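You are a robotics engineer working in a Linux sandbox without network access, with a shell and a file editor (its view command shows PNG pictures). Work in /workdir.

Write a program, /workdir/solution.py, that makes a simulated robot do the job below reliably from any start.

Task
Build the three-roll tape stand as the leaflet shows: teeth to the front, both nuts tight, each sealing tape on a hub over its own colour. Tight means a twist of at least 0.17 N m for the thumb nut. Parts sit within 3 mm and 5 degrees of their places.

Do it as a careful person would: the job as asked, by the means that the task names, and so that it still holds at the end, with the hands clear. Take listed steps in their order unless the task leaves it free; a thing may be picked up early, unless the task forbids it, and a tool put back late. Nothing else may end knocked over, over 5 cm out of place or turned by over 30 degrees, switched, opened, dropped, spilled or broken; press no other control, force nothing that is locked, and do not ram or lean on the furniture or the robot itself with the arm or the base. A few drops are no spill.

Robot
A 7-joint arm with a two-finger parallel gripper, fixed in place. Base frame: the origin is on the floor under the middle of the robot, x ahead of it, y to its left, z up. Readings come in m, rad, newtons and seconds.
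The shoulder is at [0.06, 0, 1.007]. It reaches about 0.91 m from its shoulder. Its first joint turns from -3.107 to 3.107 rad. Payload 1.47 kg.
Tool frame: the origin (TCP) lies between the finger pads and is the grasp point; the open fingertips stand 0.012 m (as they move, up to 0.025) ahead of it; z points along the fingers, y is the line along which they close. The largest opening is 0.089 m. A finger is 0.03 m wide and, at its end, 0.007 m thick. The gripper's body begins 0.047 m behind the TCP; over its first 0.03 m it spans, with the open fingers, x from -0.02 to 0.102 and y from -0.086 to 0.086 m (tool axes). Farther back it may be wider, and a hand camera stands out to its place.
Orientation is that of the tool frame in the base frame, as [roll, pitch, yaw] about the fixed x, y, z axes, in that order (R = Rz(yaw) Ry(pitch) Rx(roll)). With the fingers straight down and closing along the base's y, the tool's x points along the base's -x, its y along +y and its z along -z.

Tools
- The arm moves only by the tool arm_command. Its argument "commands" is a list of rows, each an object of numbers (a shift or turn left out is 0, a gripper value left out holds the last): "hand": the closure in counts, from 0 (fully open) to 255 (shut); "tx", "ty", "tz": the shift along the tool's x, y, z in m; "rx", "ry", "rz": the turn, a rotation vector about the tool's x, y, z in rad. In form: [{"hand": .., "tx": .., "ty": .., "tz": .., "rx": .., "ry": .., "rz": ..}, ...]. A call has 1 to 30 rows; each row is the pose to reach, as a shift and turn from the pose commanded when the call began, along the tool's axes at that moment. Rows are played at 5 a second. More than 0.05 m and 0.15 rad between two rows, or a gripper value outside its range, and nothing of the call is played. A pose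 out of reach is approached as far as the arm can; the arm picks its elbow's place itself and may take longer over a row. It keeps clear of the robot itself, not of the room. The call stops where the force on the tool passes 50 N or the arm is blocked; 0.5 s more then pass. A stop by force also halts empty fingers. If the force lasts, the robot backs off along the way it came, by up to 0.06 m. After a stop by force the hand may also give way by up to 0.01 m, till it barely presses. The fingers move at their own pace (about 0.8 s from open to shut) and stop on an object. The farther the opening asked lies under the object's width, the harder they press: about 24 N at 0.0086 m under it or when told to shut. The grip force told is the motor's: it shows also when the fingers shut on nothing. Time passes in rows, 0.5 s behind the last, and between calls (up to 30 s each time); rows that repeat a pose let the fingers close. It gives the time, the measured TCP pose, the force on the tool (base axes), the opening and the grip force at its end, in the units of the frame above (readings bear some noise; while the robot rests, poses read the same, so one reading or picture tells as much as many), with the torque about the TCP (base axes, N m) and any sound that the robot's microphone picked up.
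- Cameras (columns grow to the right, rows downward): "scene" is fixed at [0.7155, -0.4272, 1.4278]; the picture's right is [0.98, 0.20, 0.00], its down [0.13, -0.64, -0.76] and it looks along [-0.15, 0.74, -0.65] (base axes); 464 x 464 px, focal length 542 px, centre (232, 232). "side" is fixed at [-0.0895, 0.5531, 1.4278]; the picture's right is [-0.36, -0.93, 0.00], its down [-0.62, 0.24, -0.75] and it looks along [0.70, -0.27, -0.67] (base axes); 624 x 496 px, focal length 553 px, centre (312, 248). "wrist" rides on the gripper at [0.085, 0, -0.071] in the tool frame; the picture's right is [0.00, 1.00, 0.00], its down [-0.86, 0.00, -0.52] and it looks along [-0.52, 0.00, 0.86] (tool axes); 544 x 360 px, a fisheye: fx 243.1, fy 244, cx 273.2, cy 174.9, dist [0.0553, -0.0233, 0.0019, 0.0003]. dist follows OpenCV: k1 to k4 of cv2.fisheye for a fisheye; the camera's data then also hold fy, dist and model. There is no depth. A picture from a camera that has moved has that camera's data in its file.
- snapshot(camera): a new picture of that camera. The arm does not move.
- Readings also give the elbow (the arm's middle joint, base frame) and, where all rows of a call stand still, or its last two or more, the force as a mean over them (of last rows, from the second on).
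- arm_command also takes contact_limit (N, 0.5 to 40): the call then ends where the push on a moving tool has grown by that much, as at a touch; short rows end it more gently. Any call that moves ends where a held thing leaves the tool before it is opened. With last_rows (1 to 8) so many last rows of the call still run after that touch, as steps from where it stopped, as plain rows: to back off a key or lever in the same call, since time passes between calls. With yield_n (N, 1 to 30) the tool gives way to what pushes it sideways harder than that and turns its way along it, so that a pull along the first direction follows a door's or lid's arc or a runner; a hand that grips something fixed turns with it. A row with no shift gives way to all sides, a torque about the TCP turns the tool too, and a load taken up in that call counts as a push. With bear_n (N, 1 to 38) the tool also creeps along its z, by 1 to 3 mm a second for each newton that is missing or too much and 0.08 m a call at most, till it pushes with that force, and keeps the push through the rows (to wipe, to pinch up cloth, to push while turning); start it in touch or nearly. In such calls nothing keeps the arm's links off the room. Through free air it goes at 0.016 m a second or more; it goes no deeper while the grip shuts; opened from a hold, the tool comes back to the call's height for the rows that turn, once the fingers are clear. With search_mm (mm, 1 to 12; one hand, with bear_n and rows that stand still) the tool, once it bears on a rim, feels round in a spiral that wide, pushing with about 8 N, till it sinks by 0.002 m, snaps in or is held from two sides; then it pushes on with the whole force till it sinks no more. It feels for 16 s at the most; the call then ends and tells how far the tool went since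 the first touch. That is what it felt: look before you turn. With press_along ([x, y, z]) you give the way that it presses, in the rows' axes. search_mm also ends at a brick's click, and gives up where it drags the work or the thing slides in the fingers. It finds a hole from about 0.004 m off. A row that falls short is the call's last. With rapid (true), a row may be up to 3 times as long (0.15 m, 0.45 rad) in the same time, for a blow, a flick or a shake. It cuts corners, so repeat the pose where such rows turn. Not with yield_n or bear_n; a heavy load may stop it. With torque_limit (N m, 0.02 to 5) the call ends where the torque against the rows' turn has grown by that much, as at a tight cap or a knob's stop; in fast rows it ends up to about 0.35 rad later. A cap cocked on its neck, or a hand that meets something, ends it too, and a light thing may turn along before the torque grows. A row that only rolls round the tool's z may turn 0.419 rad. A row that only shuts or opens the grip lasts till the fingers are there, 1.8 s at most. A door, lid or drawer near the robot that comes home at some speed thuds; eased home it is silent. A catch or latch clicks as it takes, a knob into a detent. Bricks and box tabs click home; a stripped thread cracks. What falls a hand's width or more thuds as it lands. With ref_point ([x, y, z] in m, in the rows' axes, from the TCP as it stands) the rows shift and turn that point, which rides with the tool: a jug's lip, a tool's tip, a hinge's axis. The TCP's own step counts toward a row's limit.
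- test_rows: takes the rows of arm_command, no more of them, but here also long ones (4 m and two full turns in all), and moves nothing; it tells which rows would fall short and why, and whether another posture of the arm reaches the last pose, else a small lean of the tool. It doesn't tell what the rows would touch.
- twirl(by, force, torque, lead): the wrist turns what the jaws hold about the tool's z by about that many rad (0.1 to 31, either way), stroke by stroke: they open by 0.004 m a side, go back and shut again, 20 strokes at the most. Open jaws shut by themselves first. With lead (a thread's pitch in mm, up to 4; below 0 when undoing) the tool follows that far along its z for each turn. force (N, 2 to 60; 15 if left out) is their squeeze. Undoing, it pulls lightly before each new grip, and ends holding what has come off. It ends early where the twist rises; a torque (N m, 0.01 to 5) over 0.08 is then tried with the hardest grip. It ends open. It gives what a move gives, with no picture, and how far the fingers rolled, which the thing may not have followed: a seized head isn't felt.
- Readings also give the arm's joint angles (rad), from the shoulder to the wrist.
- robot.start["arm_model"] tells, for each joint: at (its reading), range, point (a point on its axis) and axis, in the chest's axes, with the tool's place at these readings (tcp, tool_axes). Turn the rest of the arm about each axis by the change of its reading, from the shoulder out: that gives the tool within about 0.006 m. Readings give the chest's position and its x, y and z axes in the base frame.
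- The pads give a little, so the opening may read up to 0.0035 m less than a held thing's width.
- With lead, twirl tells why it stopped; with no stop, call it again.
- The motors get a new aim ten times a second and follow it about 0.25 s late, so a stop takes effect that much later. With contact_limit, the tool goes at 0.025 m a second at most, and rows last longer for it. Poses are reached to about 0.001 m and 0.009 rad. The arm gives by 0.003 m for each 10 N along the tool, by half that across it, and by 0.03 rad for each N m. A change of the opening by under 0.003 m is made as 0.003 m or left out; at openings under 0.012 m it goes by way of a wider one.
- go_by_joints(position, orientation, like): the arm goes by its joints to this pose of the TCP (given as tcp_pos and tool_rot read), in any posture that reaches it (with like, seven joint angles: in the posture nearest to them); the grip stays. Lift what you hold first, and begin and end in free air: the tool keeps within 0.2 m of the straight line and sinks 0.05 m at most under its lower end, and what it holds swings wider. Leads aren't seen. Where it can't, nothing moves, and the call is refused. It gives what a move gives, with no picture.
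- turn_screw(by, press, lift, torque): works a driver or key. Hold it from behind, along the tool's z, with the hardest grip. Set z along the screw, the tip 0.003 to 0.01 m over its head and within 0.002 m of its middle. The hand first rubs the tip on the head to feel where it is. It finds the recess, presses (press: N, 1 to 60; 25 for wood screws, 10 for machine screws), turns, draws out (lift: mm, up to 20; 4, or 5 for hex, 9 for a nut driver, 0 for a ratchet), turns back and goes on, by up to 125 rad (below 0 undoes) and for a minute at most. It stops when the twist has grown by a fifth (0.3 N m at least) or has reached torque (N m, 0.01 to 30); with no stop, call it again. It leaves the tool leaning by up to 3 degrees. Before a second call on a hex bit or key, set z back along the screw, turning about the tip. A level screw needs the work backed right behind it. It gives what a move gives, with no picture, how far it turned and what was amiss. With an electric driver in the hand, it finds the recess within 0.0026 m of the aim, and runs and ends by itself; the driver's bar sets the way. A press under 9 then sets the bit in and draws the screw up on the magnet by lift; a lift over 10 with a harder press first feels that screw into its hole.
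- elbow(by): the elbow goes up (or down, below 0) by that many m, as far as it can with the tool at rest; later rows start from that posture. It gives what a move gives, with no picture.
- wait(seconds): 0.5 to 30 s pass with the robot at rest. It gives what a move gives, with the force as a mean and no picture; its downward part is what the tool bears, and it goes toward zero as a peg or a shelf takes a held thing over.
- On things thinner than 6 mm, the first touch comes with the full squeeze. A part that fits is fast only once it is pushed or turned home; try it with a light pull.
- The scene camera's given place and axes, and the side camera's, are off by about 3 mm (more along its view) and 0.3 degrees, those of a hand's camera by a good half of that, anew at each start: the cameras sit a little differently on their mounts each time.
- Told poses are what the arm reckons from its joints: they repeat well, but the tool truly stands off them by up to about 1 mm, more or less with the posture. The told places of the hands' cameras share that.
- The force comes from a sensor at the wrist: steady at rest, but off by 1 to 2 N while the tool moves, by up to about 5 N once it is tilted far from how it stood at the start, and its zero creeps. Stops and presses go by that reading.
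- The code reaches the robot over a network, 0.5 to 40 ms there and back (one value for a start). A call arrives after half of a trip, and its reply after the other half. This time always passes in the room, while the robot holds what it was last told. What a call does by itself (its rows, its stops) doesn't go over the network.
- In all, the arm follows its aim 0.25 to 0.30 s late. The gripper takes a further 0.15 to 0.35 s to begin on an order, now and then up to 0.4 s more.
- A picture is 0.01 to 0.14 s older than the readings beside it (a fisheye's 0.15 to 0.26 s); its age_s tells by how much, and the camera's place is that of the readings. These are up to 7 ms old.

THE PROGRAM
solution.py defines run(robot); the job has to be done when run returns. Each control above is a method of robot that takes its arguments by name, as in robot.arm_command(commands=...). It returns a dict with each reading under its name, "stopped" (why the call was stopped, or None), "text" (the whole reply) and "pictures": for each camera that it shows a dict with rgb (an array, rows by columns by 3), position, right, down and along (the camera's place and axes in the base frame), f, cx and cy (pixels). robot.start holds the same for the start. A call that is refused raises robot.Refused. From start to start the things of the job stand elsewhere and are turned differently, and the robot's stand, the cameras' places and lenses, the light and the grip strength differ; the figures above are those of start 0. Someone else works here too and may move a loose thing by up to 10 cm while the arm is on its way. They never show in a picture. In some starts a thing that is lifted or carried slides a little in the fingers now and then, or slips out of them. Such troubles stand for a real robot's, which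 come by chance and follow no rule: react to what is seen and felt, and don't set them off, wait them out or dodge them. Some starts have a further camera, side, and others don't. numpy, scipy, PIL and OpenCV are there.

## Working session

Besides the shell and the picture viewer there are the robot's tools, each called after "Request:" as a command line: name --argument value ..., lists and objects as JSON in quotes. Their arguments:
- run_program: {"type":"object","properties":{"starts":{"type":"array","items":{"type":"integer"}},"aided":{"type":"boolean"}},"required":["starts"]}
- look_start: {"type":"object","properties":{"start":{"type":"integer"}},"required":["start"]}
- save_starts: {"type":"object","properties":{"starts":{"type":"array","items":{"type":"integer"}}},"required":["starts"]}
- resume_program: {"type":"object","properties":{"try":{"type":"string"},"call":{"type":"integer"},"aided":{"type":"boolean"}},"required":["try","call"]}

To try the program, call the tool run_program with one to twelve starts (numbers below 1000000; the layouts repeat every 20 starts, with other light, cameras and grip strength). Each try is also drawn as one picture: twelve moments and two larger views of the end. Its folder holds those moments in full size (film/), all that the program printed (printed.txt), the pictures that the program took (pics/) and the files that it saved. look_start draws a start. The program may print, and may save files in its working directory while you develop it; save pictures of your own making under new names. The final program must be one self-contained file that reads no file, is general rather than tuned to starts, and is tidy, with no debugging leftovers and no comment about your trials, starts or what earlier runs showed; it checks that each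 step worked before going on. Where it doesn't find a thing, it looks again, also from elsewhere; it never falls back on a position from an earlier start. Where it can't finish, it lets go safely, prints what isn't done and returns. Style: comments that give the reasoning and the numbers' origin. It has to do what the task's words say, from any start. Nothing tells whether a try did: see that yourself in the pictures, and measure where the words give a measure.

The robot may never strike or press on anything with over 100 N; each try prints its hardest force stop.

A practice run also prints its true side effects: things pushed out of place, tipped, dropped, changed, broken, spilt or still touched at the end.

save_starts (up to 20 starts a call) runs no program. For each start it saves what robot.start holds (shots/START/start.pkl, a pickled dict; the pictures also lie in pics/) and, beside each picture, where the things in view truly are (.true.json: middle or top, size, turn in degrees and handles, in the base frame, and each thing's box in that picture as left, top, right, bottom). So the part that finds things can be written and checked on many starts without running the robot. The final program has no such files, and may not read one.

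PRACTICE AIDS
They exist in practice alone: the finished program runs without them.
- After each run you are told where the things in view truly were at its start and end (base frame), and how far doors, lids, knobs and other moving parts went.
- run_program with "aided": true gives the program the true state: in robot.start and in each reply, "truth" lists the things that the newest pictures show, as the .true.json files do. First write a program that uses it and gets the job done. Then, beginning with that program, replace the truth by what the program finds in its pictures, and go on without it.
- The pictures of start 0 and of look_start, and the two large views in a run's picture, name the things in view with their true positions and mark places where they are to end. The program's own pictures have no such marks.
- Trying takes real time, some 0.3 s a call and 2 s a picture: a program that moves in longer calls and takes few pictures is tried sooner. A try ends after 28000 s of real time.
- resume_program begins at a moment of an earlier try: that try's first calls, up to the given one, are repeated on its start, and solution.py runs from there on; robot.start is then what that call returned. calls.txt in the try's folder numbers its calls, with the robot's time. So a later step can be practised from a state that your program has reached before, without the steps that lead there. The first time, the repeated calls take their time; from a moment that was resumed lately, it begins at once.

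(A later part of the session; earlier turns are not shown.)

Request:
run_program --starts '[100,101,102,103,104,105,106,107,108,109,110,111]'

```text
start 100: the program ran to its end; ended at 1819 s after 1005 calls; force stops 0; side effects: none; picture: runs/033_start100/film.png
truly, at the start (base frame, m): tape stand base middle [0.628, 0.269, 0.769], turned 118.0 degrees; cheek plate middle [0.418, 0.555, 0.764], turned -36.0 degrees; cheek plate middle [0.447, 0.534, 0.764], turned -36.0 degrees; cheek plate middle [0.476, 0.513, 0.764], turned 144.0 degrees; cheek plate middle [0.505, 0.492, 0.764], turned -36.0 degrees; sealing tape middle [0.778, 0.061, 0.767], turned -51.0 degrees; roll hub middle [0.661, 0.062, 0.756], turned -51.0 degrees; sealing tape middle [0.847, 0.118, 0.767], turned -51.0 degrees; roll hub middle [0.731, 0.119, 0.756], turned -51.0 degrees; sealing tape middle [0.708, 0.004, 0.767], turned -51.0 degrees; roll hub middle [0.801, 0.176, 0.756], turned -51.0 degrees; guide rod middle [0.352, 0.419, 0.75], turned -39.0 degrees; tear bar middle [0.321, 0.38, 0.754], turned -39.0 degrees; thumb nut middle [0.419, 0.197, 0.737], turned -133.0 degrees; thumb nut middle [0.599, 0.084, 0.737], turned -1.0 degrees
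truly, at the end (base frame, m): tape stand base middle [0.628, 0.269, 0.769], turned 118.0 degrees; cheek plate middle [0.658, 0.214, 0.772], turned 119.0 degrees; cheek plate middle [0.639, 0.251, 0.772], turned 118.0 degrees; cheek plate middle [0.618, 0.288, 0.772], turned 118.0 degrees; cheek plate middle [0.599, 0.325, 0.772], turned 119.0 degrees; sealing tape middle [0.628, 0.221, 0.789], turned -152.0 degrees; roll hub middle [0.588, 0.296, 0.79], turned 28.0 degrees; sealing tape middle [0.608, 0.259, 0.789], turned 29.0 degrees; roll hub middle [0.628, 0.222, 0.79], turned -152.0 degrees; sealing tape middle [0.588, 0.296, 0.789], turned 28.0 degrees; roll hub middle [0.608, 0.259, 0.79], turned 29.0 degrees; guide rod middle [0.648, 0.28, 0.782], turned -61.0 degrees; tear bar middle [0.672, 0.294, 0.796], turned 118.0 degrees; thumb nut middle [0.63, 0.371, 0.803], turned -46.0 degrees; thumb nut middle [0.714, 0.216, 0.803], turned -60.0 degrees; tape stand leaflet middle [0.804, 0.465, 0.863], turned -47.0 degrees
Trying again: the arm was stopped: stopped in row 5: the held thing left the tool; the commanded pose is now the measured one
Trying again: the arm was stopped: stopped in row 5: the held thing left the tool; the commanded pose is now the measured one
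Trying again: the arm fell short
The tape stand is built.

start 101: the program ran to its end; ended at 1223 s after 693 calls; force stops 0; side effects: none; picture: runs/033_start101/film.png
truly, at the start (base frame, m): tape stand base middle [0.532, 0.342, 0.769], turned 149.0 degrees; cheek plate middle [0.345, 0.602, 0.764], turned -53.0 degrees; cheek plate middle [0.366, 0.573, 0.764], turned -53.0 degrees; cheek plate middle [0.388, 0.544, 0.764], turned 127.0 degrees; cheek plate middle [0.409, 0.515, 0.764], turned -53.0 degrees; sealing tape middle [0.686, 0.123, 0.767], turned -48.0 degrees; roll hub middle [0.57, 0.119, 0.756], turned -48.0 degrees; sealing tape middle [0.753, 0.183, 0.767], turned -48.0 degrees; roll hub middle [0.637, 0.179, 0.756], turned -48.0 degrees; sealing tape middle [0.619, 0.064, 0.767], turned -48.0 degrees; roll hub middle [0.704, 0.239, 0.756], turned -48.0 degrees; guide rod middle [0.253, 0.454, 0.75], turned -41.0 degrees; tear bar middle [0.221, 0.417, 0.754], turned -41.0 degrees; thumb nut middle [0.439, 0.243, 0.737], turned 179.0 degrees; thumb nut middle [0.374, 0.211, 0.737], turned -76.0 degrees; bar holder middle [0.235, 0.433, 0.74], turned -41.0 degrees
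truly, at the end (base frame, m): tape stand base middle [0.532, 0.342, 0.769], turned 149.0 degrees; cheek plate middle [0.586, 0.309, 0.772], turned 149.0 degrees; cheek plate middle [0.549, 0.331, 0.772], turned 149.0 degrees; cheek plate middle [0.514, 0.352, 0.772], turned 149.0 degrees; cheek plate middle [0.478, 0.375, 0.772], turned 149.0 degrees; sealing tape middle [0.556, 0.298, 0.789], turned 60.0 degrees; roll hub middle [0.485, 0.342, 0.79], turned -122.0 degrees; sealing tape middle [0.519, 0.321, 0.789], turned 59.0 degrees; roll hub middle [0.556, 0.299, 0.79], turned -120.0 degrees; sealing tape middle [0.485, 0.342, 0.789], turned 59.0 degrees; roll hub middle [0.52, 0.321, 0.79], turned -121.0 degrees; guide rod middle [0.543, 0.36, 0.782], turned -31.0 degrees; tear bar middle [0.558, 0.385, 0.796], turned 149.0 degrees; thumb nut middle [0.633, 0.339, 0.803], turned 178.0 degrees; thumb nut middle [0.482, 0.43, 0.803], turned -18.0 degrees; tape stand leaflet middle [0.72, 0.529, 0.863], turned -38.0 degrees
Trying again: the arm was stopped: stopped in row 5: the held thing left the tool; the commanded pose is now the measured one
The tape stand is built.

start 102: the program ran to its end; ended at 1237 s after 712 calls; force stops 0; side effects: none; picture: runs/033_start102/film.png
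truly, at the start (base frame, m): tape stand base middle [0.578, 0.342, 0.769], turned -42.0 degrees; cheek plate middle [0.369, 0.579, 0.764], turned -49.0 degrees; cheek plate middle [0.393, 0.552, 0.764], turned -49.0 degrees; cheek plate middle [0.416, 0.524, 0.764], turned 131.0 degrees; cheek plate middle [0.44, 0.497, 0.764], turned -49.0 degrees; sealing tape middle [0.727, 0.146, 0.767], turned -38.0 degrees; roll hub middle [0.614, 0.12, 0.756], turned -38.0 degrees; sealing tape middle [0.782, 0.217, 0.767], turned -38.0 degrees; roll hub middle [0.669, 0.191, 0.756], turned -38.0 degrees; sealing tape middle [0.672, 0.074, 0.767], turned -38.0 degrees; roll hub middle [0.724, 0.262, 0.756], turned -38.0 degrees; guide rod middle [0.319, 0.384, 0.75], turned -47.0 degrees; tear bar middle [0.282, 0.35, 0.754], turned -47.0 degrees; thumb nut middle [0.513, 0.25, 0.737], turned 52.0 degrees; thumb nut middle [0.468, 0.227, 0.737], turned -58.0 degrees; bar holder middle [0.299, 0.365, 0.74], turned -47.0 degrees
truly, at the end (base frame, m): tape stand base middle [0.574, 0.36, 0.769], turned -56.0 degrees; cheek plate middle [0.539, 0.413, 0.772], turned -56.0 degrees; cheek plate middle [0.563, 0.378, 0.772], turned -56.0 degrees; cheek plate middle [0.586, 0.343, 0.772], turned -56.0 degrees; cheek plate middle [0.609, 0.308, 0.772], turned -56.0 degrees; sealing tape middle [0.569, 0.41, 0.789], turned 34.0 degrees; roll hub middle [0.617, 0.339, 0.79], turned 33.0 degrees; sealing tape middle [0.594, 0.373, 0.789], turned -146.0 degrees; roll hub middle [0.569, 0.41, 0.79], turned 34.0 degrees; sealing tape middle [0.618, 0.339, 0.789], turned -147.0 degrees; roll hub middle [0.594, 0.374, 0.79], turned -146.0 degrees; guide rod middle [0.556, 0.348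, 0.782], turned -56.0 degrees; tear bar middle [0.532, 0.332, 0.796], turned -56.0 degrees; thumb nut middle [0.581, 0.259, 0.803], turned -64.0 degrees; thumb nut middle [0.483, 0.406, 0.803], turned -113.0 degrees; tape stand leaflet middle [0.688, 0.586, 0.863], turned -38.0 degrees
The tape stand is built.

start 103: the program ran to its end; ended at 1146 s after 657 calls; force stops 0; side effects: none; picture: runs/033_start103/film.png
truly, at the start (base frame, m): tape stand base middle [0.504, -0.159, 0.769], turned -15.0 degrees; cheek plate middle [0.531, 0.169, 0.764], turned -89.0 degrees; cheek plate middle [0.532, 0.133, 0.764], turned -89.0 degrees; cheek plate middle [0.533, 0.097, 0.764], turned 91.0 degrees; cheek plate middle [0.534, 0.061, 0.764], turned -89.0 degrees; sealing tape middle [0.43, -0.429, 0.767], turned -86.0 degrees; roll hub middle [0.335, -0.361, 0.756], turned -86.0 degrees; sealing tape middle [0.52, -0.424, 0.767], turned -86.0 degrees; roll hub middle [0.425, -0.355, 0.756], turned -86.0 degrees; sealing tape middle [0.34, -0.435, 0.767], turned -86.0 degrees; roll hub middle [0.515, -0.35, 0.756], turned -86.0 degrees; guide rod middle [0.35, 0.114, 0.75], turned -91.0 degrees; tear bar middle [0.3, 0.114, 0.754], turned -91.0 degrees; thumb nut middle [0.327, -0.151, 0.737], turned -135.0 degrees; thumb nut middle [0.297, -0.201, 0.737], turned -124.0 degrees; cheek holder middle [0.532, 0.115, 0.737], turned -89.0 degrees
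truly, at the end (base frame, m): tape stand base middle [0.504, -0.159, 0.769], turned -16.0 degrees; cheek plate middle [0.444, -0.142, 0.772], turned -15.0 degrees; cheek plate middle [0.484, -0.153, 0.772], turned -16.0 degrees; cheek plate middle [0.525, -0.165, 0.772], turned -16.0 degrees; cheek plate middle [0.565, -0.176, 0.772], turned -16.0 degrees; sealing tape middle [0.47, -0.125, 0.789], turned 75.0 degrees; roll hub middle [0.551, -0.147, 0.79], turned 74.0 degrees; sealing tape middle [0.511, -0.136, 0.789], turned -106.0 degrees; roll hub middle [0.47, -0.125, 0.79], turned 75.0 degrees; sealing tape middle [0.552, -0.147, 0.789], turned 75.0 degrees; roll hub middle [0.511, -0.136, 0.79], turned 74.0 degrees; guide rod middle [0.499, -0.18, 0.782], turned -16.0 degrees; tear bar middle [0.49, -0.207, 0.796], turned -16.0 degrees; thumb nut middle [0.575, -0.231, 0.803], turned -1.0 degrees; thumb nut middle [0.406, -0.184, 0.803], turned -40.0 degrees; tape stand leaflet middle [0.785, -0.098, 0.863], turned -84.0 degrees
truly, parts that move: teal mailer right inner wall turns from 90 (shut) to 0 (open) degrees: 0 at the start, 0 to 0 on the way, 0 at the end
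The tape stand is built.

start 104: the program ran to its end; ended at 1193 s after 678 calls; force stops 0; side effects: none; picture: runs/033_start104/film.png
truly, at the start (base frame, m): tape stand base middle [0.554, 0.472, 0.769], turned -123.0 degrees; cheek plate middle [0.335, 0.681, 0.764], turned -37.0 degrees; cheek plate middle [0.363, 0.659, 0.764], turned -37.0 degrees; cheek plate middle [0.392, 0.638, 0.764], turned 143.0 degrees; cheek plate middle [0.421, 0.616, 0.764], turned -37.0 degrees; sealing tape middle [0.722, 0.182, 0.767], turned -42.0 degrees; roll hub middle [0.606, 0.165, 0.756], turned -42.0 degrees; sealing tape middle [0.782, 0.249, 0.767], turned -42.0 degrees; roll hub middle [0.667, 0.232, 0.756], turned -42.0 degrees; sealing tape middle [0.661, 0.115, 0.767], turned -42.0 degrees; roll hub middle [0.727, 0.299, 0.756], turned -42.0 degrees; guide rod middle [0.294, 0.532, 0.75], turned -50.0 degrees; tear bar middle [0.256, 0.501, 0.754], turned -50.0 degrees; thumb nut middle [0.404, 0.376, 0.737], turned 77.0 degrees; thumb nut middle [0.616, 0.35, 0.737], turned -32.0 degrees; bar holder middle [0.273, 0.515, 0.74], turned -50.0 degrees
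truly, at the end (base frame, m): tape stand base middle [0.518, 0.396, 0.769], turned -107.0 degrees; cheek plate middle [0.537, 0.456, 0.772], turned -107.0 degrees; cheek plate middle [0.525, 0.415, 0.772], turned -107.0 degrees; cheek plate middle [0.513, 0.375, 0.772], turned -107.0 degrees; cheek plate middle [0.5, 0.336, 0.772], turned -107.0 degrees; sealing tape middle [0.553, 0.427, 0.789], turned -16.0 degrees; roll hub middle [0.529, 0.349, 0.79], turned -18.0 degrees; sealing tape middle [0.542, 0.389, 0.789], turned 163.0 degrees; roll hub middle [0.554, 0.428, 0.79], turned -16.0 degrees; sealing tape middle [0.529, 0.349, 0.789], turned 162.0 degrees; roll hub middle [0.542, 0.389, 0.79], turned 163.0 degrees; guide rod middle [0.498, 0.403, 0.782], turned 72.0 degrees; tear bar middle [0.471, 0.411, 0.796], turned -107.0 degrees; thumb nut middle [0.497, 0.495, 0.803], turned -77.0 degrees; thumb nut middle [0.444, 0.327, 0.803], turned -115.0 degrees; roll holder middle [0.701, 0.201, 0.742], turned -42.0 degrees
The tape stand is built.

start 105: the program ran to its end; ended at 1229 s after 704 calls; force stops 0; side effects: none; picture: runs/033_start105/film.png
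truly, at the start (base frame, m): tape stand base middle [0.553, 0.303, 0.769], turned 8.0 degrees; cheek plate middle [0.348, 0.529, 0.764], turned -35.0 degrees; cheek plate middle [0.378, 0.508, 0.764], turned -35.0 degrees; cheek plate middle [0.407, 0.487, 0.764], turned 145.0 degrees; cheek plate middle [0.436, 0.467, 0.764], turned -35.0 degrees; sealing tape middle [0.777, 0.089, 0.767], turned -43.0 degrees; roll hub middle [0.661, 0.074, 0.756], turned -43.0 degrees; sealing tape middle [0.838, 0.155, 0.767], turned -43.0 degrees; roll hub middle [0.722, 0.14, 0.756], turned -43.0 degrees; sealing tape middle [0.715, 0.024, 0.767], turned -43.0 degrees; roll hub middle [0.784, 0.206, 0.756], turned -43.0 degrees; guide rod middle [0.277, 0.39, 0.75], turned -59.0 degrees; tear bar middle [0.235, 0.365, 0.754], turned -59.0 degrees; thumb nut middle [0.406, 0.183, 0.737], turned 135.0 degrees; thumb nut middle [0.476, 0.109, 0.737], turned 93.0 degrees
truly, at the end (base frame, m): tape stand base middle [0.534, 0.299, 0.769], turned -27.0 degrees; cheek plate middle [0.478, 0.328, 0.772], turned -27.0 degrees; cheek plate middle [0.516, 0.308, 0.772], turned -27.0 degrees; cheek plate middle [0.553, 0.289, 0.772], turned -27.0 degrees; cheek plate middle [0.59, 0.271, 0.772], turned -27.0 degrees; sealing tape middle [0.505, 0.34, 0.789], turned 63.0 degrees; roll hub middle [0.583, 0.301, 0.79], turned -117.0 degrees; sealing tape middle [0.545, 0.32, 0.789], turned -117.0 degrees; roll hub middle [0.507, 0.339, 0.79], turned 63.0 degrees; sealing tape middle [0.583, 0.301, 0.789], turned -117.0 degrees; roll hub middle [0.545, 0.32, 0.79], turned -117.0 degrees; guide rod middle [0.525, 0.279, 0.782], turned -27.0 degrees; tear bar middle [0.511, 0.255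, 0.796], turned -27.0 degrees; thumb nut middle [0.59, 0.214, 0.803], turned -13.0 degrees; thumb nut middle [0.433, 0.294, 0.803], turned 117.0 degrees; cheek holder middle [0.392, 0.498, 0.737], turned -35.0 degrees
Trying again: the arm was stopped: stopped in row 3: the held thing left the tool; the commanded pose is now the measured one
The tape stand is built.

start 106: the program ran to its end; ended at 1307 s after 795 calls; force stops 0; side effects: none; picture: runs/033_start106/film.png
truly, at the start (base frame, m): tape stand base middle [0.519, 0.275, 0.769], turned -41.0 degrees; cheek plate middle [0.355, 0.523, 0.764], turned -48.0 degrees; cheek plate middle [0.379, 0.496, 0.764], turned -48.0 degrees; cheek plate middle [0.403, 0.469, 0.764], turned 132.0 degrees; cheek plate middle [0.427, 0.443, 0.764], turned -48.0 degrees; sealing tape middle [0.647, 0.043, 0.767], turned -44.0 degrees; roll hub middle [0.531, 0.029, 0.756], turned -44.0 degrees; sealing tape middle [0.709, 0.109, 0.767], turned -44.0 degrees; roll hub middle [0.593, 0.094, 0.756], turned -44.0 degrees; sealing tape middle [0.585, -0.022, 0.767], turned -44.0 degrees; roll hub middle [0.655, 0.16, 0.756], turned -44.0 degrees; guide rod middle [0.261, 0.36, 0.75], turned -73.0 degrees; tear bar middle [0.214, 0.345, 0.754], turned -73.0 degrees; thumb nut middle [0.332, 0.231, 0.737], turned -29.0 degrees; thumb nut middle [0.446, 0.166, 0.737], turned 9.0 degrees; cheek holder middle [0.391, 0.483, 0.737], turned -48.0 degrees
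truly, at the end (base frame, m): tape stand base middle [0.519, 0.275, 0.769], turned -41.0 degrees; cheek plate middle [0.47, 0.316, 0.772], turned -41.0 degrees; cheek plate middle [0.503, 0.289, 0.772], turned -41.0 degrees; cheek plate middle [0.535, 0.262, 0.772], turned -41.0 degrees; cheek plate middle [0.567, 0.234, 0.772], turned -41.0 degrees; sealing tape middle [0.503, 0.321, 0.789], turned -130.0 degrees; roll hub middle [0.566, 0.267, 0.79], turned 49.0 degrees; sealing tape middle [0.535, 0.294, 0.789], turned -131.0 degrees; roll hub middle [0.503, 0.321, 0.79], turned -129.0 degrees; sealing tape middle [0.566, 0.267, 0.789], turned 49.0 degrees; roll hub middle [0.535, 0.294, 0.79], turned -131.0 degrees; guide rod middle [0.505, 0.259, 0.782], turned -40.0 degrees; tear bar middle [0.485, 0.238, 0.796], turned -41.0 degrees; thumb nut middle [0.553, 0.18, 0.803], turned -177.0 degrees; thumb nut middle [0.419, 0.295, 0.803], turned -76.0 degrees; roll holder middle [0.626, 0.063, 0.742], turned -44.0 degrees
Trying again: the thumb nut is not where it was
Trying again: the arm fell short
The tape stand is built.

start 107: the program ran to its end; ended at 1203 s after 687 calls; force stops 0; side effects: none; picture: runs/033_start107/film.png
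truly, at the start (base frame, m): tape stand base middle [0.562, 0.301, 0.769], turned 132.0 degrees; cheek plate middle [0.362, 0.558, 0.764], turned -56.0 degrees; cheek plate middle [0.382, 0.528, 0.764], turned -56.0 degrees; cheek plate middle [0.403, 0.498, 0.764], turned 124.0 degrees; cheek plate middle [0.423, 0.469, 0.764], turned -56.0 degrees; sealing tape middle [0.7, 0.08, 0.767], turned -45.0 degrees; roll hub middle [0.584, 0.069, 0.756], turned -45.0 degrees; sealing tape middle [0.764, 0.143, 0.767], turned -45.0 degrees; roll hub middle [0.648, 0.132, 0.756], turned -45.0 degrees; sealing tape middle [0.636, 0.016, 0.767], turned -45.0 degrees; roll hub middle [0.711, 0.196, 0.756], turned -45.0 degrees; guide rod middle [0.296, 0.398, 0.75], turned -46.0 degrees; tear bar middle [0.261, 0.364, 0.754], turned -46.0 degrees; thumb nut middle [0.462, 0.218, 0.737], turned -163.0 degrees; thumb nut middle [0.409, 0.166, 0.737], turned -14.0 degrees; bar holder middle [0.276, 0.379, 0.74], turned -46.0 degrees
truly, at the end (base frame, m): tape stand base middle [0.562, 0.301, 0.769], turned 132.0 degrees; cheek plate middle [0.604, 0.255, 0.772], turned 132.0 degrees; cheek plate middle [0.576, 0.286, 0.772], turned 132.0 degrees; cheek plate middle [0.547, 0.317, 0.772], turned 132.0 degrees; cheek plate middle [0.52, 0.348, 0.772], turned 132.0 degrees; sealing tape middle [0.573, 0.253, 0.789], turned -139.0 degrees; roll hub middle [0.517, 0.316, 0.79], turned 41.0 degrees; sealing tape middle [0.544, 0.286, 0.789], turned 42.0 degrees; roll hub middle [0.573, 0.254, 0.79], turned -136.0 degrees; sealing tape middle [0.517, 0.316, 0.789], turned 42.0 degrees; roll hub middle [0.544, 0.286, 0.79], turned -138.0 degrees; guide rod middle [0.578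, 0.317, 0.782], turned 132.0 degrees; tear bar middle [0.599, 0.336, 0.796], turned 132.0 degrees; thumb nut middle [0.658, 0.27, 0.803], turned 74.0 degrees; thumb nut middle [0.54, 0.4, 0.803], turned -137.0 degrees; tape stand leaflet middle [0.676, 0.507, 0.863], turned -44.0 degrees
Trying again: the thumb nut is not where it was
The tape stand is built.

start 108: the program ran to its end; ended at 1209 s after 700 calls; force stops 0; side effects: none; picture: runs/033_start108/film.png
truly, at the start (base frame, m): tape stand base middle [0.693, 0.268, 0.769], turned 157.0 degrees; cheek plate middle [0.439, 0.504, 0.764], turned -49.0 degrees; cheek plate middle [0.463, 0.477, 0.764], turned -49.0 degrees; cheek plate middle [0.487, 0.45, 0.764], turned 131.0 degrees; cheek plate middle [0.51, 0.422, 0.764], turned -49.0 degrees; sealing tape middle [0.829, 0.03, 0.767], turned -52.0 degrees; roll hub middle [0.713, 0.033, 0.756], turned -52.0 degrees; sealing tape middle [0.9, 0.085, 0.767], turned -52.0 degrees; roll hub middle [0.784, 0.088, 0.756], turned -52.0 degrees; sealing tape middle [0.758, -0.025, 0.767], turned -52.0 degrees; roll hub middle [0.855, 0.143, 0.756], turned -52.0 degrees; guide rod middle [0.395, 0.353, 0.75], turned -50.0 degrees; tear bar middle [0.357, 0.321, 0.754], turned -50.0 degrees; thumb nut middle [0.5, 0.219, 0.737], turned -22.0 degrees; thumb nut middle [0.534, 0.179, 0.737], turned 141.0 degrees; bar holder middle [0.374, 0.335, 0.74], turned -50.0 degrees
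truly, at the end (base frame, m): tape stand base middle [0.634, 0.234, 0.769], turned 118.0 degrees; cheek plate middle [0.664, 0.179, 0.772], turned 118.0 degrees; cheek plate middle [0.644, 0.215, 0.772], turned 118.0 degrees; cheek plate middle [0.624, 0.253, 0.772], turned 118.0 degrees; cheek plate middle [0.605, 0.29, 0.772], turned 118.0 degrees; sealing tape middle [0.634, 0.185, 0.789], turned -150.0 degrees; roll hub middle [0.593, 0.26, 0.79], turned 27.0 degrees; sealing tape middle [0.613, 0.223, 0.789], turned 28.0 degrees; roll hub middle [0.633, 0.185, 0.79], turned -150.0 degrees; sealing tape middle [0.593, 0.26, 0.789], turned 28.0 degrees; roll hub middle [0.613, 0.223, 0.79], turned 28.0 degrees; guide rod middle [0.654, 0.243, 0.782], turned -62.0 degrees; tear bar middle [0.679, 0.258, 0.796], turned 118.0 degrees; thumb nut middle [0.72, 0.18, 0.803], turned -153.0 degrees; thumb nut middle [0.637, 0.335, 0.803], turned 74.0 degrees; roll holder middle [0.812, 0.052, 0.742], turned -52.0 degrees
The tape stand is built.

start 109: the program ran to its end; ended at 1122 s after 653 calls; force stops 0; side effects: none; picture: runs/033_start109/film.png
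truly, at the start (base frame, m): tape stand base middle [0.541, 0.394, 0.769], turned -114.0 degrees; cheek plate middle [0.354, 0.641, 0.764], turned -38.0 degrees; cheek plate middle [0.382, 0.618, 0.764], turned -38.0 degrees; cheek plate middle [0.41, 0.596, 0.764], turned 142.0 degrees; cheek plate middle [0.439, 0.574, 0.764], turned -38.0 degrees; sealing tape middle [0.727, 0.206, 0.767], turned -45.0 degrees; roll hub middle [0.611, 0.195, 0.756], turned -45.0 degrees; sealing tape middle [0.791, 0.27, 0.767], turned -45.0 degrees; roll hub middle [0.675, 0.259, 0.756], turned -45.0 degrees; sealing tape middle [0.663, 0.143, 0.767], turned -45.0 degrees; roll hub middle [0.738, 0.322, 0.756], turned -45.0 degrees; guide rod middle [0.236, 0.498, 0.75], turned -39.0 degrees; tear bar middle [0.205, 0.459, 0.754], turned -39.0 degrees; thumb nut middle [0.394, 0.279, 0.737], turned 119.0 degrees; thumb nut middle [0.46, 0.249, 0.737], turned -39.0 degrees
truly, at the end (base frame, m): tape stand base middle [0.542, 0.394, 0.769], turned -114.0 degrees; cheek plate middle [0.567, 0.451, 0.772], turned -114.0 degrees; cheek plate middle [0.551, 0.412, 0.772], turned -114.0 degrees; cheek plate middle [0.533, 0.374, 0.772], turned -114.0 degrees; cheek plate middle [0.515, 0.336, 0.772], turned -114.0 degrees; sealing tape middle [0.581, 0.424, 0.789], turned -23.0 degrees; roll hub middle [0.546, 0.346, 0.79], turned -25.0 degrees; sealing tape middle [0.564, 0.384, 0.789], turned 156.0 degrees; roll hub middle [0.581, 0.423, 0.79], turned 157.0 degrees; sealing tape middle [0.546, 0.345, 0.789], turned 155.0 degrees; roll hub middle [0.564, 0.384, 0.79], turned 156.0 degrees; guide rod middle [0.521, 0.402, 0.782], turned -114.0 degrees; tear bar middle [0.495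, 0.414, 0.796], turned -114.0 degrees; thumb nut middle [0.532, 0.494, 0.803], turned 35.0 degrees; thumb nut middle [0.46, 0.334, 0.803], turned -63.0 degrees; tape stand leaflet middle [0.753, 0.552, 0.863], turned -48.0 degrees
The tape stand is built.

start 110: the program ran to its end; ended at 1191 s after 660 calls; force stops 0; side effects: none; picture: runs/033_start110/film.png
truly, at the start (base frame, m): tape stand base middle [0.428, 0.291, 0.769], turned -39.0 degrees; cheek plate middle [0.279, 0.528, 0.764], turned -41.0 degrees; cheek plate middle [0.306, 0.505, 0.764], turned -41.0 degrees; cheek plate middle [0.333, 0.481, 0.764], turned 139.0 degrees; cheek plate middle [0.361, 0.458, 0.764], turned -41.0 degrees; sealing tape middle [0.593, 0.078, 0.767], turned -39.0 degrees; roll hub middle [0.479, 0.056, 0.756], turned -39.0 degrees; sealing tape middle [0.65, 0.148, 0.767], turned -39.0 degrees; roll hub middle [0.536, 0.125, 0.756], turned -39.0 degrees; sealing tape middle [0.536, 0.009, 0.767], turned -39.0 degrees; roll hub middle [0.593, 0.195, 0.756], turned -39.0 degrees; guide rod middle [0.177, 0.428, 0.75], turned -32.0 degrees; tear bar middle [0.151, 0.386, 0.754], turned -32.0 degrees; thumb nut middle [0.343, 0.148, 0.737], turned 78.0 degrees; thumb nut middle [0.406, 0.152, 0.737], turned 149.0 degrees; bar holder middle [0.163, 0.404, 0.74], turned -32.0 degrees
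truly, at the end (base frame, m): tape stand base middle [0.428, 0.29, 0.769], turned -39.0 degrees; cheek plate middle [0.379, 0.33, 0.772], turned -39.0 degrees; cheek plate middle [0.412, 0.304, 0.772], turned -39.0 degrees; cheek plate middle [0.445, 0.277, 0.772], turned -39.0 degrees; cheek plate middle [0.477, 0.251, 0.772], turned -39.0 degrees; sealing tape middle [0.411, 0.335, 0.789], turned 52.0 degrees; roll hub middle [0.476, 0.282, 0.79], turned -130.0 degrees; sealing tape middle [0.445, 0.309, 0.789], turned -129.0 degrees; roll hub middle [0.411, 0.335, 0.79], turned -128.0 degrees; sealing tape middle [0.476, 0.282, 0.789], turned 50.0 degrees; roll hub middle [0.444, 0.309, 0.79], turned 51.0 degrees; guide rod middle [0.415, 0.273, 0.782], turned -39.0 degrees; tear bar middle [0.397, 0.251, 0.796], turned -39.0 degrees; thumb nut middle [0.328, 0.307, 0.803], turned -12.0 degrees; thumb nut middle [0.465, 0.196, 0.803], turned -161.0 degrees; cheek holder middle [0.32, 0.493, 0.737], turned -41.0 degrees
The tape stand is built.

start 111: the program ran to its end; ended at 1318 s after 710 calls; force stops 0; side effects: none; picture: runs/033_start111/film.png
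truly, at the start (base frame, m): tape stand base middle [0.509, -0.191, 0.769], turned 128.0 degrees; cheek plate middle [0.567, 0.099, 0.764], turned -104.0 degrees; cheek plate middle [0.558, 0.064, 0.764], turned -104.0 degrees; cheek plate middle [0.549, 0.029, 0.764], turned 76.0 degrees; cheek plate middle [0.54, -0.005, 0.764], turned -104.0 degrees; sealing tape middle [0.47, -0.441, 0.767], turned -93.0 degrees; roll hub middle [0.384, -0.362, 0.756], turned -93.0 degrees; sealing tape middle [0.56, -0.446, 0.767], turned -93.0 degrees; roll hub middle [0.474, -0.367, 0.756], turned -93.0 degrees; sealing tape middle [0.38, -0.436, 0.767], turned -93.0 degrees; roll hub middle [0.564, -0.372, 0.756], turned -93.0 degrees; guide rod middle [0.35, 0.094, 0.75], turned -86.0 degrees; tear bar middle [0.301, 0.091, 0.754], turned -86.0 degrees; thumb nut middle [0.309, -0.06, 0.737], turned 130.0 degrees; thumb nut middle [0.353, -0.171, 0.737], turned -21.0 degrees; cheek holder middle [0.554, 0.047, 0.737], turned -104.0 degrees
truly, at the end (base frame, m): tape stand base middle [0.509, -0.192, 0.769], turned 128.0 degrees; cheek plate middle [0.548, -0.241, 0.772], turned 128.0 degrees; cheek plate middle [0.522, -0.208, 0.772], turned 128.0 degrees; cheek plate middle [0.495, -0.175, 0.772], turned 128.0 degrees; cheek plate middle [0.47, -0.142, 0.772], turned 128.0 degrees; sealing tape middle [0.516, -0.239, 0.789], turned 39.0 degrees; roll hub middle [0.464, -0.174, 0.79], turned -142.0 degrees; sealing tape middle [0.489, -0.205, 0.789], turned 38.0 degrees; roll hub middle [0.516, -0.239, 0.79], turned -141.0 degrees; sealing tape middle [0.464, -0.174, 0.789], turned 38.0 degrees; roll hub middle [0.489, -0.205, 0.79], turned -142.0 degrees; guide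 rod middle [0.526, -0.178, 0.782], turned -51.0 degrees; tear bar middle [0.548, -0.16, 0.796], turned 128.0 degrees; thumb nut middle [0.494, -0.091, 0.803], turned -167.0 degrees; thumb nut middle [0.603, -0.23, 0.803], turned 31.0 degrees; roll holder middle [0.472, -0.413, 0.742], turned -93.0 degrees
truly, parts that move: teal mailer right inner wall turns from 90 (shut) to 0 (open) degrees: 0 at the start, 0 to 0 on the way, 0 at the end
Trying again: the arm was stopped: stopped in row 5: the held thing left the tool; the commanded pose is now the measured one
The tape stand is built.
```

```bash
cd /workdir; ls runs/033_start100 runs/033_start100/film; cat runs/033_start100/printed.txt | head; grep -rl "truly, at the end" runs/033_start100 | head; head -5 runs/033_start100/calls.txt
```

```text
runs/033_start100:
calls.txt
film
film.png
pics
printed.txt
solution.py

runs/033_start100/film:
00_0s.png
01_47s.png
02_88s.png
03_158s.png
04_255s.png
05_397s.png
06_604s.png
07_829s.png
08_1160s.png
09_1383s.png
10_1615s.png
11_1819s.png
Trying again: the arm was stopped: stopped in row 5: the held thing left the tool; the commanded pose is now the measured one
Trying again: the arm was stopped: stopped in row 5: the held thing left the tool; the commanded pose is now the measured one
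Trying again: the arm fell short
The tape stand is built.
1 2.1 s go_by_joints
2 4.2 s go_by_joints
3 5.2 s arm_command
4 6.2 s wait
5 6.2 s snapshot
```

View /workdir/runs/033_start100/film.png

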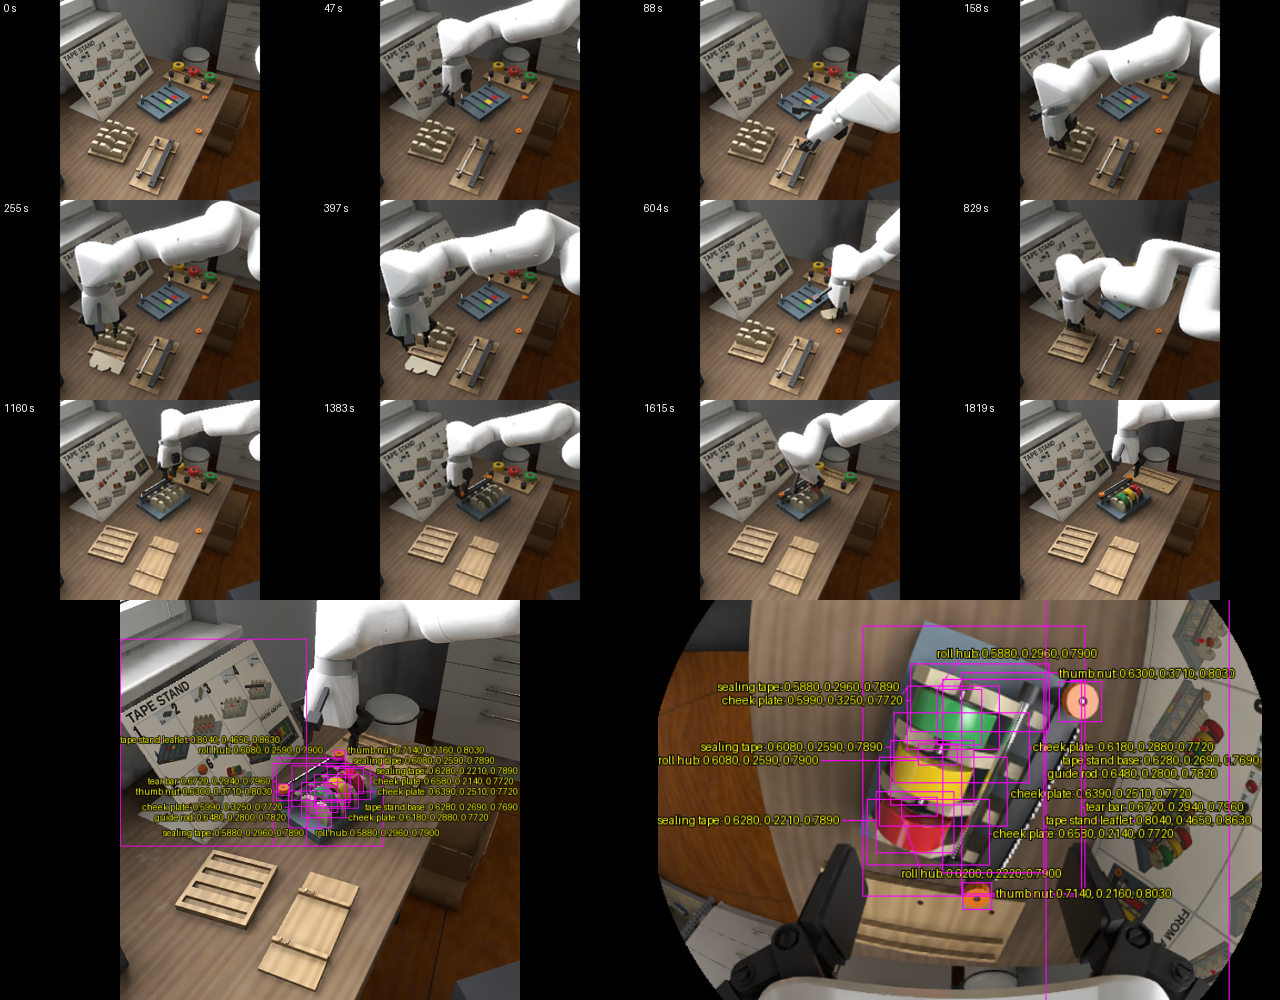

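```bash
cd /workdir/dev; cat > ends.py <<'EOF'
"""rows: start | base x y yaw | 4 plates x y yaw | 3 (tape x y yaw, hub x y yaw) | rod | bar | 2 nuts x y"""
import sys,numpy as np
for line in sys.stdin:
    if not line.strip(): continue
    n,*f=line.split('|');f=[np.array(x.split(),float) for x in f]
    bx,by,ba=f[0];c,s=np.cos(np.radians(ba)),np.sin(np.radians(ba))
    loc=lambda x,y:np.array([c*(x-bx)+s*(y-by),-s*(x-bx)+c*(y-by)])
    ang=lambda a,m:abs((a-ba+m/2)%m-m/2)
    e=[];A=[]
    for x,y,a in f[1].reshape(-1,3): p=loc(x,y);e.append(min(np.hypot(p[0]-k,p[1]) for k in(-63,-21,21,63)));A.append(ang(a,360))
    for (x,y,a),k in zip(f[2].reshape(-1,3),(-42,0,42)): p=loc(x,y);e.append(np.hypot(p[0]-k+.75,p[1]-24));A.append(ang(a+90,180))
    for x,y,a in f[3].reshape(-1,3): p=loc(x,y);e.append(min(np.hypot(p[0]-k+.75,p[1]-24) for k in(-42,0,42)));A.append(ang(a+90,180))
    x,y,a=f[4];p=loc(x,y);e.append(np.hypot(p[0],p[1]+22));A.append(ang(a,180))
    x,y,a=f[5];p=loc(x,y);e.append(np.hypot(p[0],p[1]+50));A.append(ang(a,360))
    for x,y in f[6].reshape(-1,2): p=loc(x,y);e.append(np.hypot(abs(p[0])-88,p[1]+50))
    print(n,'worst mm %.1f deg %.0f'%(max(e),max(A)),np.round(e,1))
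EOF
python ends.py <<'EOF'
100|628 269 118|658 214 119 639 251 118 618 288 118 599 325 119|628 221 -152 608 259 29 588 296 28|588 296 28 628 222 -152 608 259 29|648 280 -61|672 294 118|630 371 714 216
101|532 342 149|586 309 149 549 331 149 514 352 149 478 375 149|556 298 60 519 321 59 485 342 59|485 342 -122 556 299 -120 520 321 -121|543 360 -31|558 385 149|633 339 482 430
102|574 360 -56|539 413 -56 563 378 -56 586 343 -56 609 308 -56|569 410 34 594 373 -146 618 339 -147|617 339 33 569 410 34 594 374 -146|556 348 -56|532 332 -56|581 259 483 406
103|504 -159 -16|444 -142 -15 484 -153 -16 525 -165 -16 565 -176 -16|470 -125 75 511 -136 -106 552 -147 75|551 -147 74 470 -125 75 511 -136 74|499 -180 -16|490 -207 -16|575 -231 406 -184
104|518 396 -107|537 456 -107 525 415 -107 513 375 -107 500 336 -107|553 427 -16 542 389 163 529 349 162|529 349 -18 554 428 -16 542 389 163|498 403 72|471 411 -107|497 495 444 327
105|534 299 -27|478 328 -27 516 308 -27 553 289 -27 590 271 -27|505 340 63 545 320 -117 583 301 -117|583 301 -117 507 339 63 545 320 -117|525 279 -27|511 255 -27|590 214 433 294
106|519 275 -41|470 316 -41 503 289 -41 535 262 -41 567 234 -41|503 321 -130 535 294 -131 566 267 49|566 267 49 503 321 -129 535 294 -131|505 259 -40|485 238 -41|553 180 419 295
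107|562 301 132|604 255 132 576 286 132 547 317 132 520 348 132|573 253 -139 544 286 42 517 316 42|517 316 41 573 254 -136 544 286 -138|578 317 132|599 336 132|658 270 540 400
108|634 234 118|664 179 118 644 215 118 624 253 118 605 290 118|634 185 -150 613 223 28 593 260 28|593 260 27 633 185 -150 613 223 28|654 243 -62|679 258 118|720 180 637 335
109|542 394 -114|567 451 -114 551 412 -114 533 374 -114 515 336 -114|581 424 -23 564 384 156 546 345 155|546 346 -25 581 423 157 564 384 156|521 402 -114|495 414 -114|532 494 460 334
110|428 290 -39|379 330 -39 412 304 -39 445 277 -39 477 251 -39|411 335 52 445 309 -129 476 282 50|476 282 -130 411 335 -128 444 309 51|415 273 -39|397 251 -39|328 307 465 196
111|509 -192 128|548 -241 128 522 -208 128 495 -175 128 470 -142 128|516 -239 39 489 -205 38 464 -174 38|464 -174 -142 516 -239 -141 489 -205 -142|526 -178 -51|548 -160 128|494 -91 603 -230
EOF
cd ..; python - <<'EOF'
from PIL import Image
W=Image.new('RGB',(1600,1200))
for i,n in enumerate(range(100,112)):
    import glob
    f=sorted(glob.glob(f'runs/033_start{n}/pics/*wrist*.png'))
    im=Image.open(f[-2]).convert('RGB').crop((72,0,472,330))
    W.paste(im,((i%4)*400,(i//4)*330))
W.crop((0,0,1600,990)).save('v/a.png')
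print(f[-3:])
EOF
```

```text
100 worst mm 2.3 deg 1 [0.8 1.3 0.5 0.7 1.5 2.1 1.9 1.9 2.3 2.1 0.9 1.5 1.2 1.3]
101 worst mm 1.4 deg 1 [0.6 1.  0.8 0.6 1.4 1.3 1.  1.  0.5 0.3 0.9 0.3 0.6 0.4]
102 worst mm 1.5 deg 1 [0.8 0.9 0.5 0.3 1.5 1.2 1.1 0.2 1.5 0.5 0.4 0.5 0.8 1.1]
103 worst mm 1.8 deg 1 [0.7 0.3 0.8 0.6 1.  1.1 1.8 0.8 1.  1.1 1.1 0.2 0.4 1.2]
104 worst mm 2.9 deg 1 [0.6 1.4 1.5 0.5 2.9 1.1 0.5 0.5 1.9 1.1 1.2 0.9 1.1 0.7]
105 worst mm 1.8 deg 0 [0.4 0.9 0.5 0.6 1.8 1.1 1.5 1.5 0.8 1.1 1.1 0.6 0.6 0.4]
106 worst mm 1.5 deg 2 [1.5 0.3 0.8 0.6 0.5 0.9 1.  1.  0.5 0.9 0.7 1.4 0.6 0.8]
107 worst mm 1.7 deg 2 [0.8 0.6 1.  0.2 0.3 1.7 0.6 0.6 0.9 1.7 1.3 1.6 0.9 0.3]
108 worst mm 1.4 deg 2 [0.8 0.5 0.5 0.7 1.1 0.9 1.  1.  0.1 0.9 1.4 1.  0.6 0.2]
109 worst mm 1.9 deg 1 [0.8 1.3 0.9 1.4 0.8 1.  1.9 1.3 0.4 1.  1.3 1.4 0.7 0.5]
110 worst mm 2.5 deg 1 [0.4 0.8 0.7 0.6 1.2 2.5 1.1 1.1 1.2 1.5 0.9 0.5 0.5 0.2]
111 worst mm 2.8 deg 1 [0.7 0.6 1.2 0.4 1.5 2.8 0.7 0.7 1.5 2.8 0.6 1.3 0.9 0.7]
['runs/033_start111/pics/752_wrist.png', 'runs/033_start111/pics/757_wrist.png', 'runs/033_start111/pics/763_wrist.png']
```

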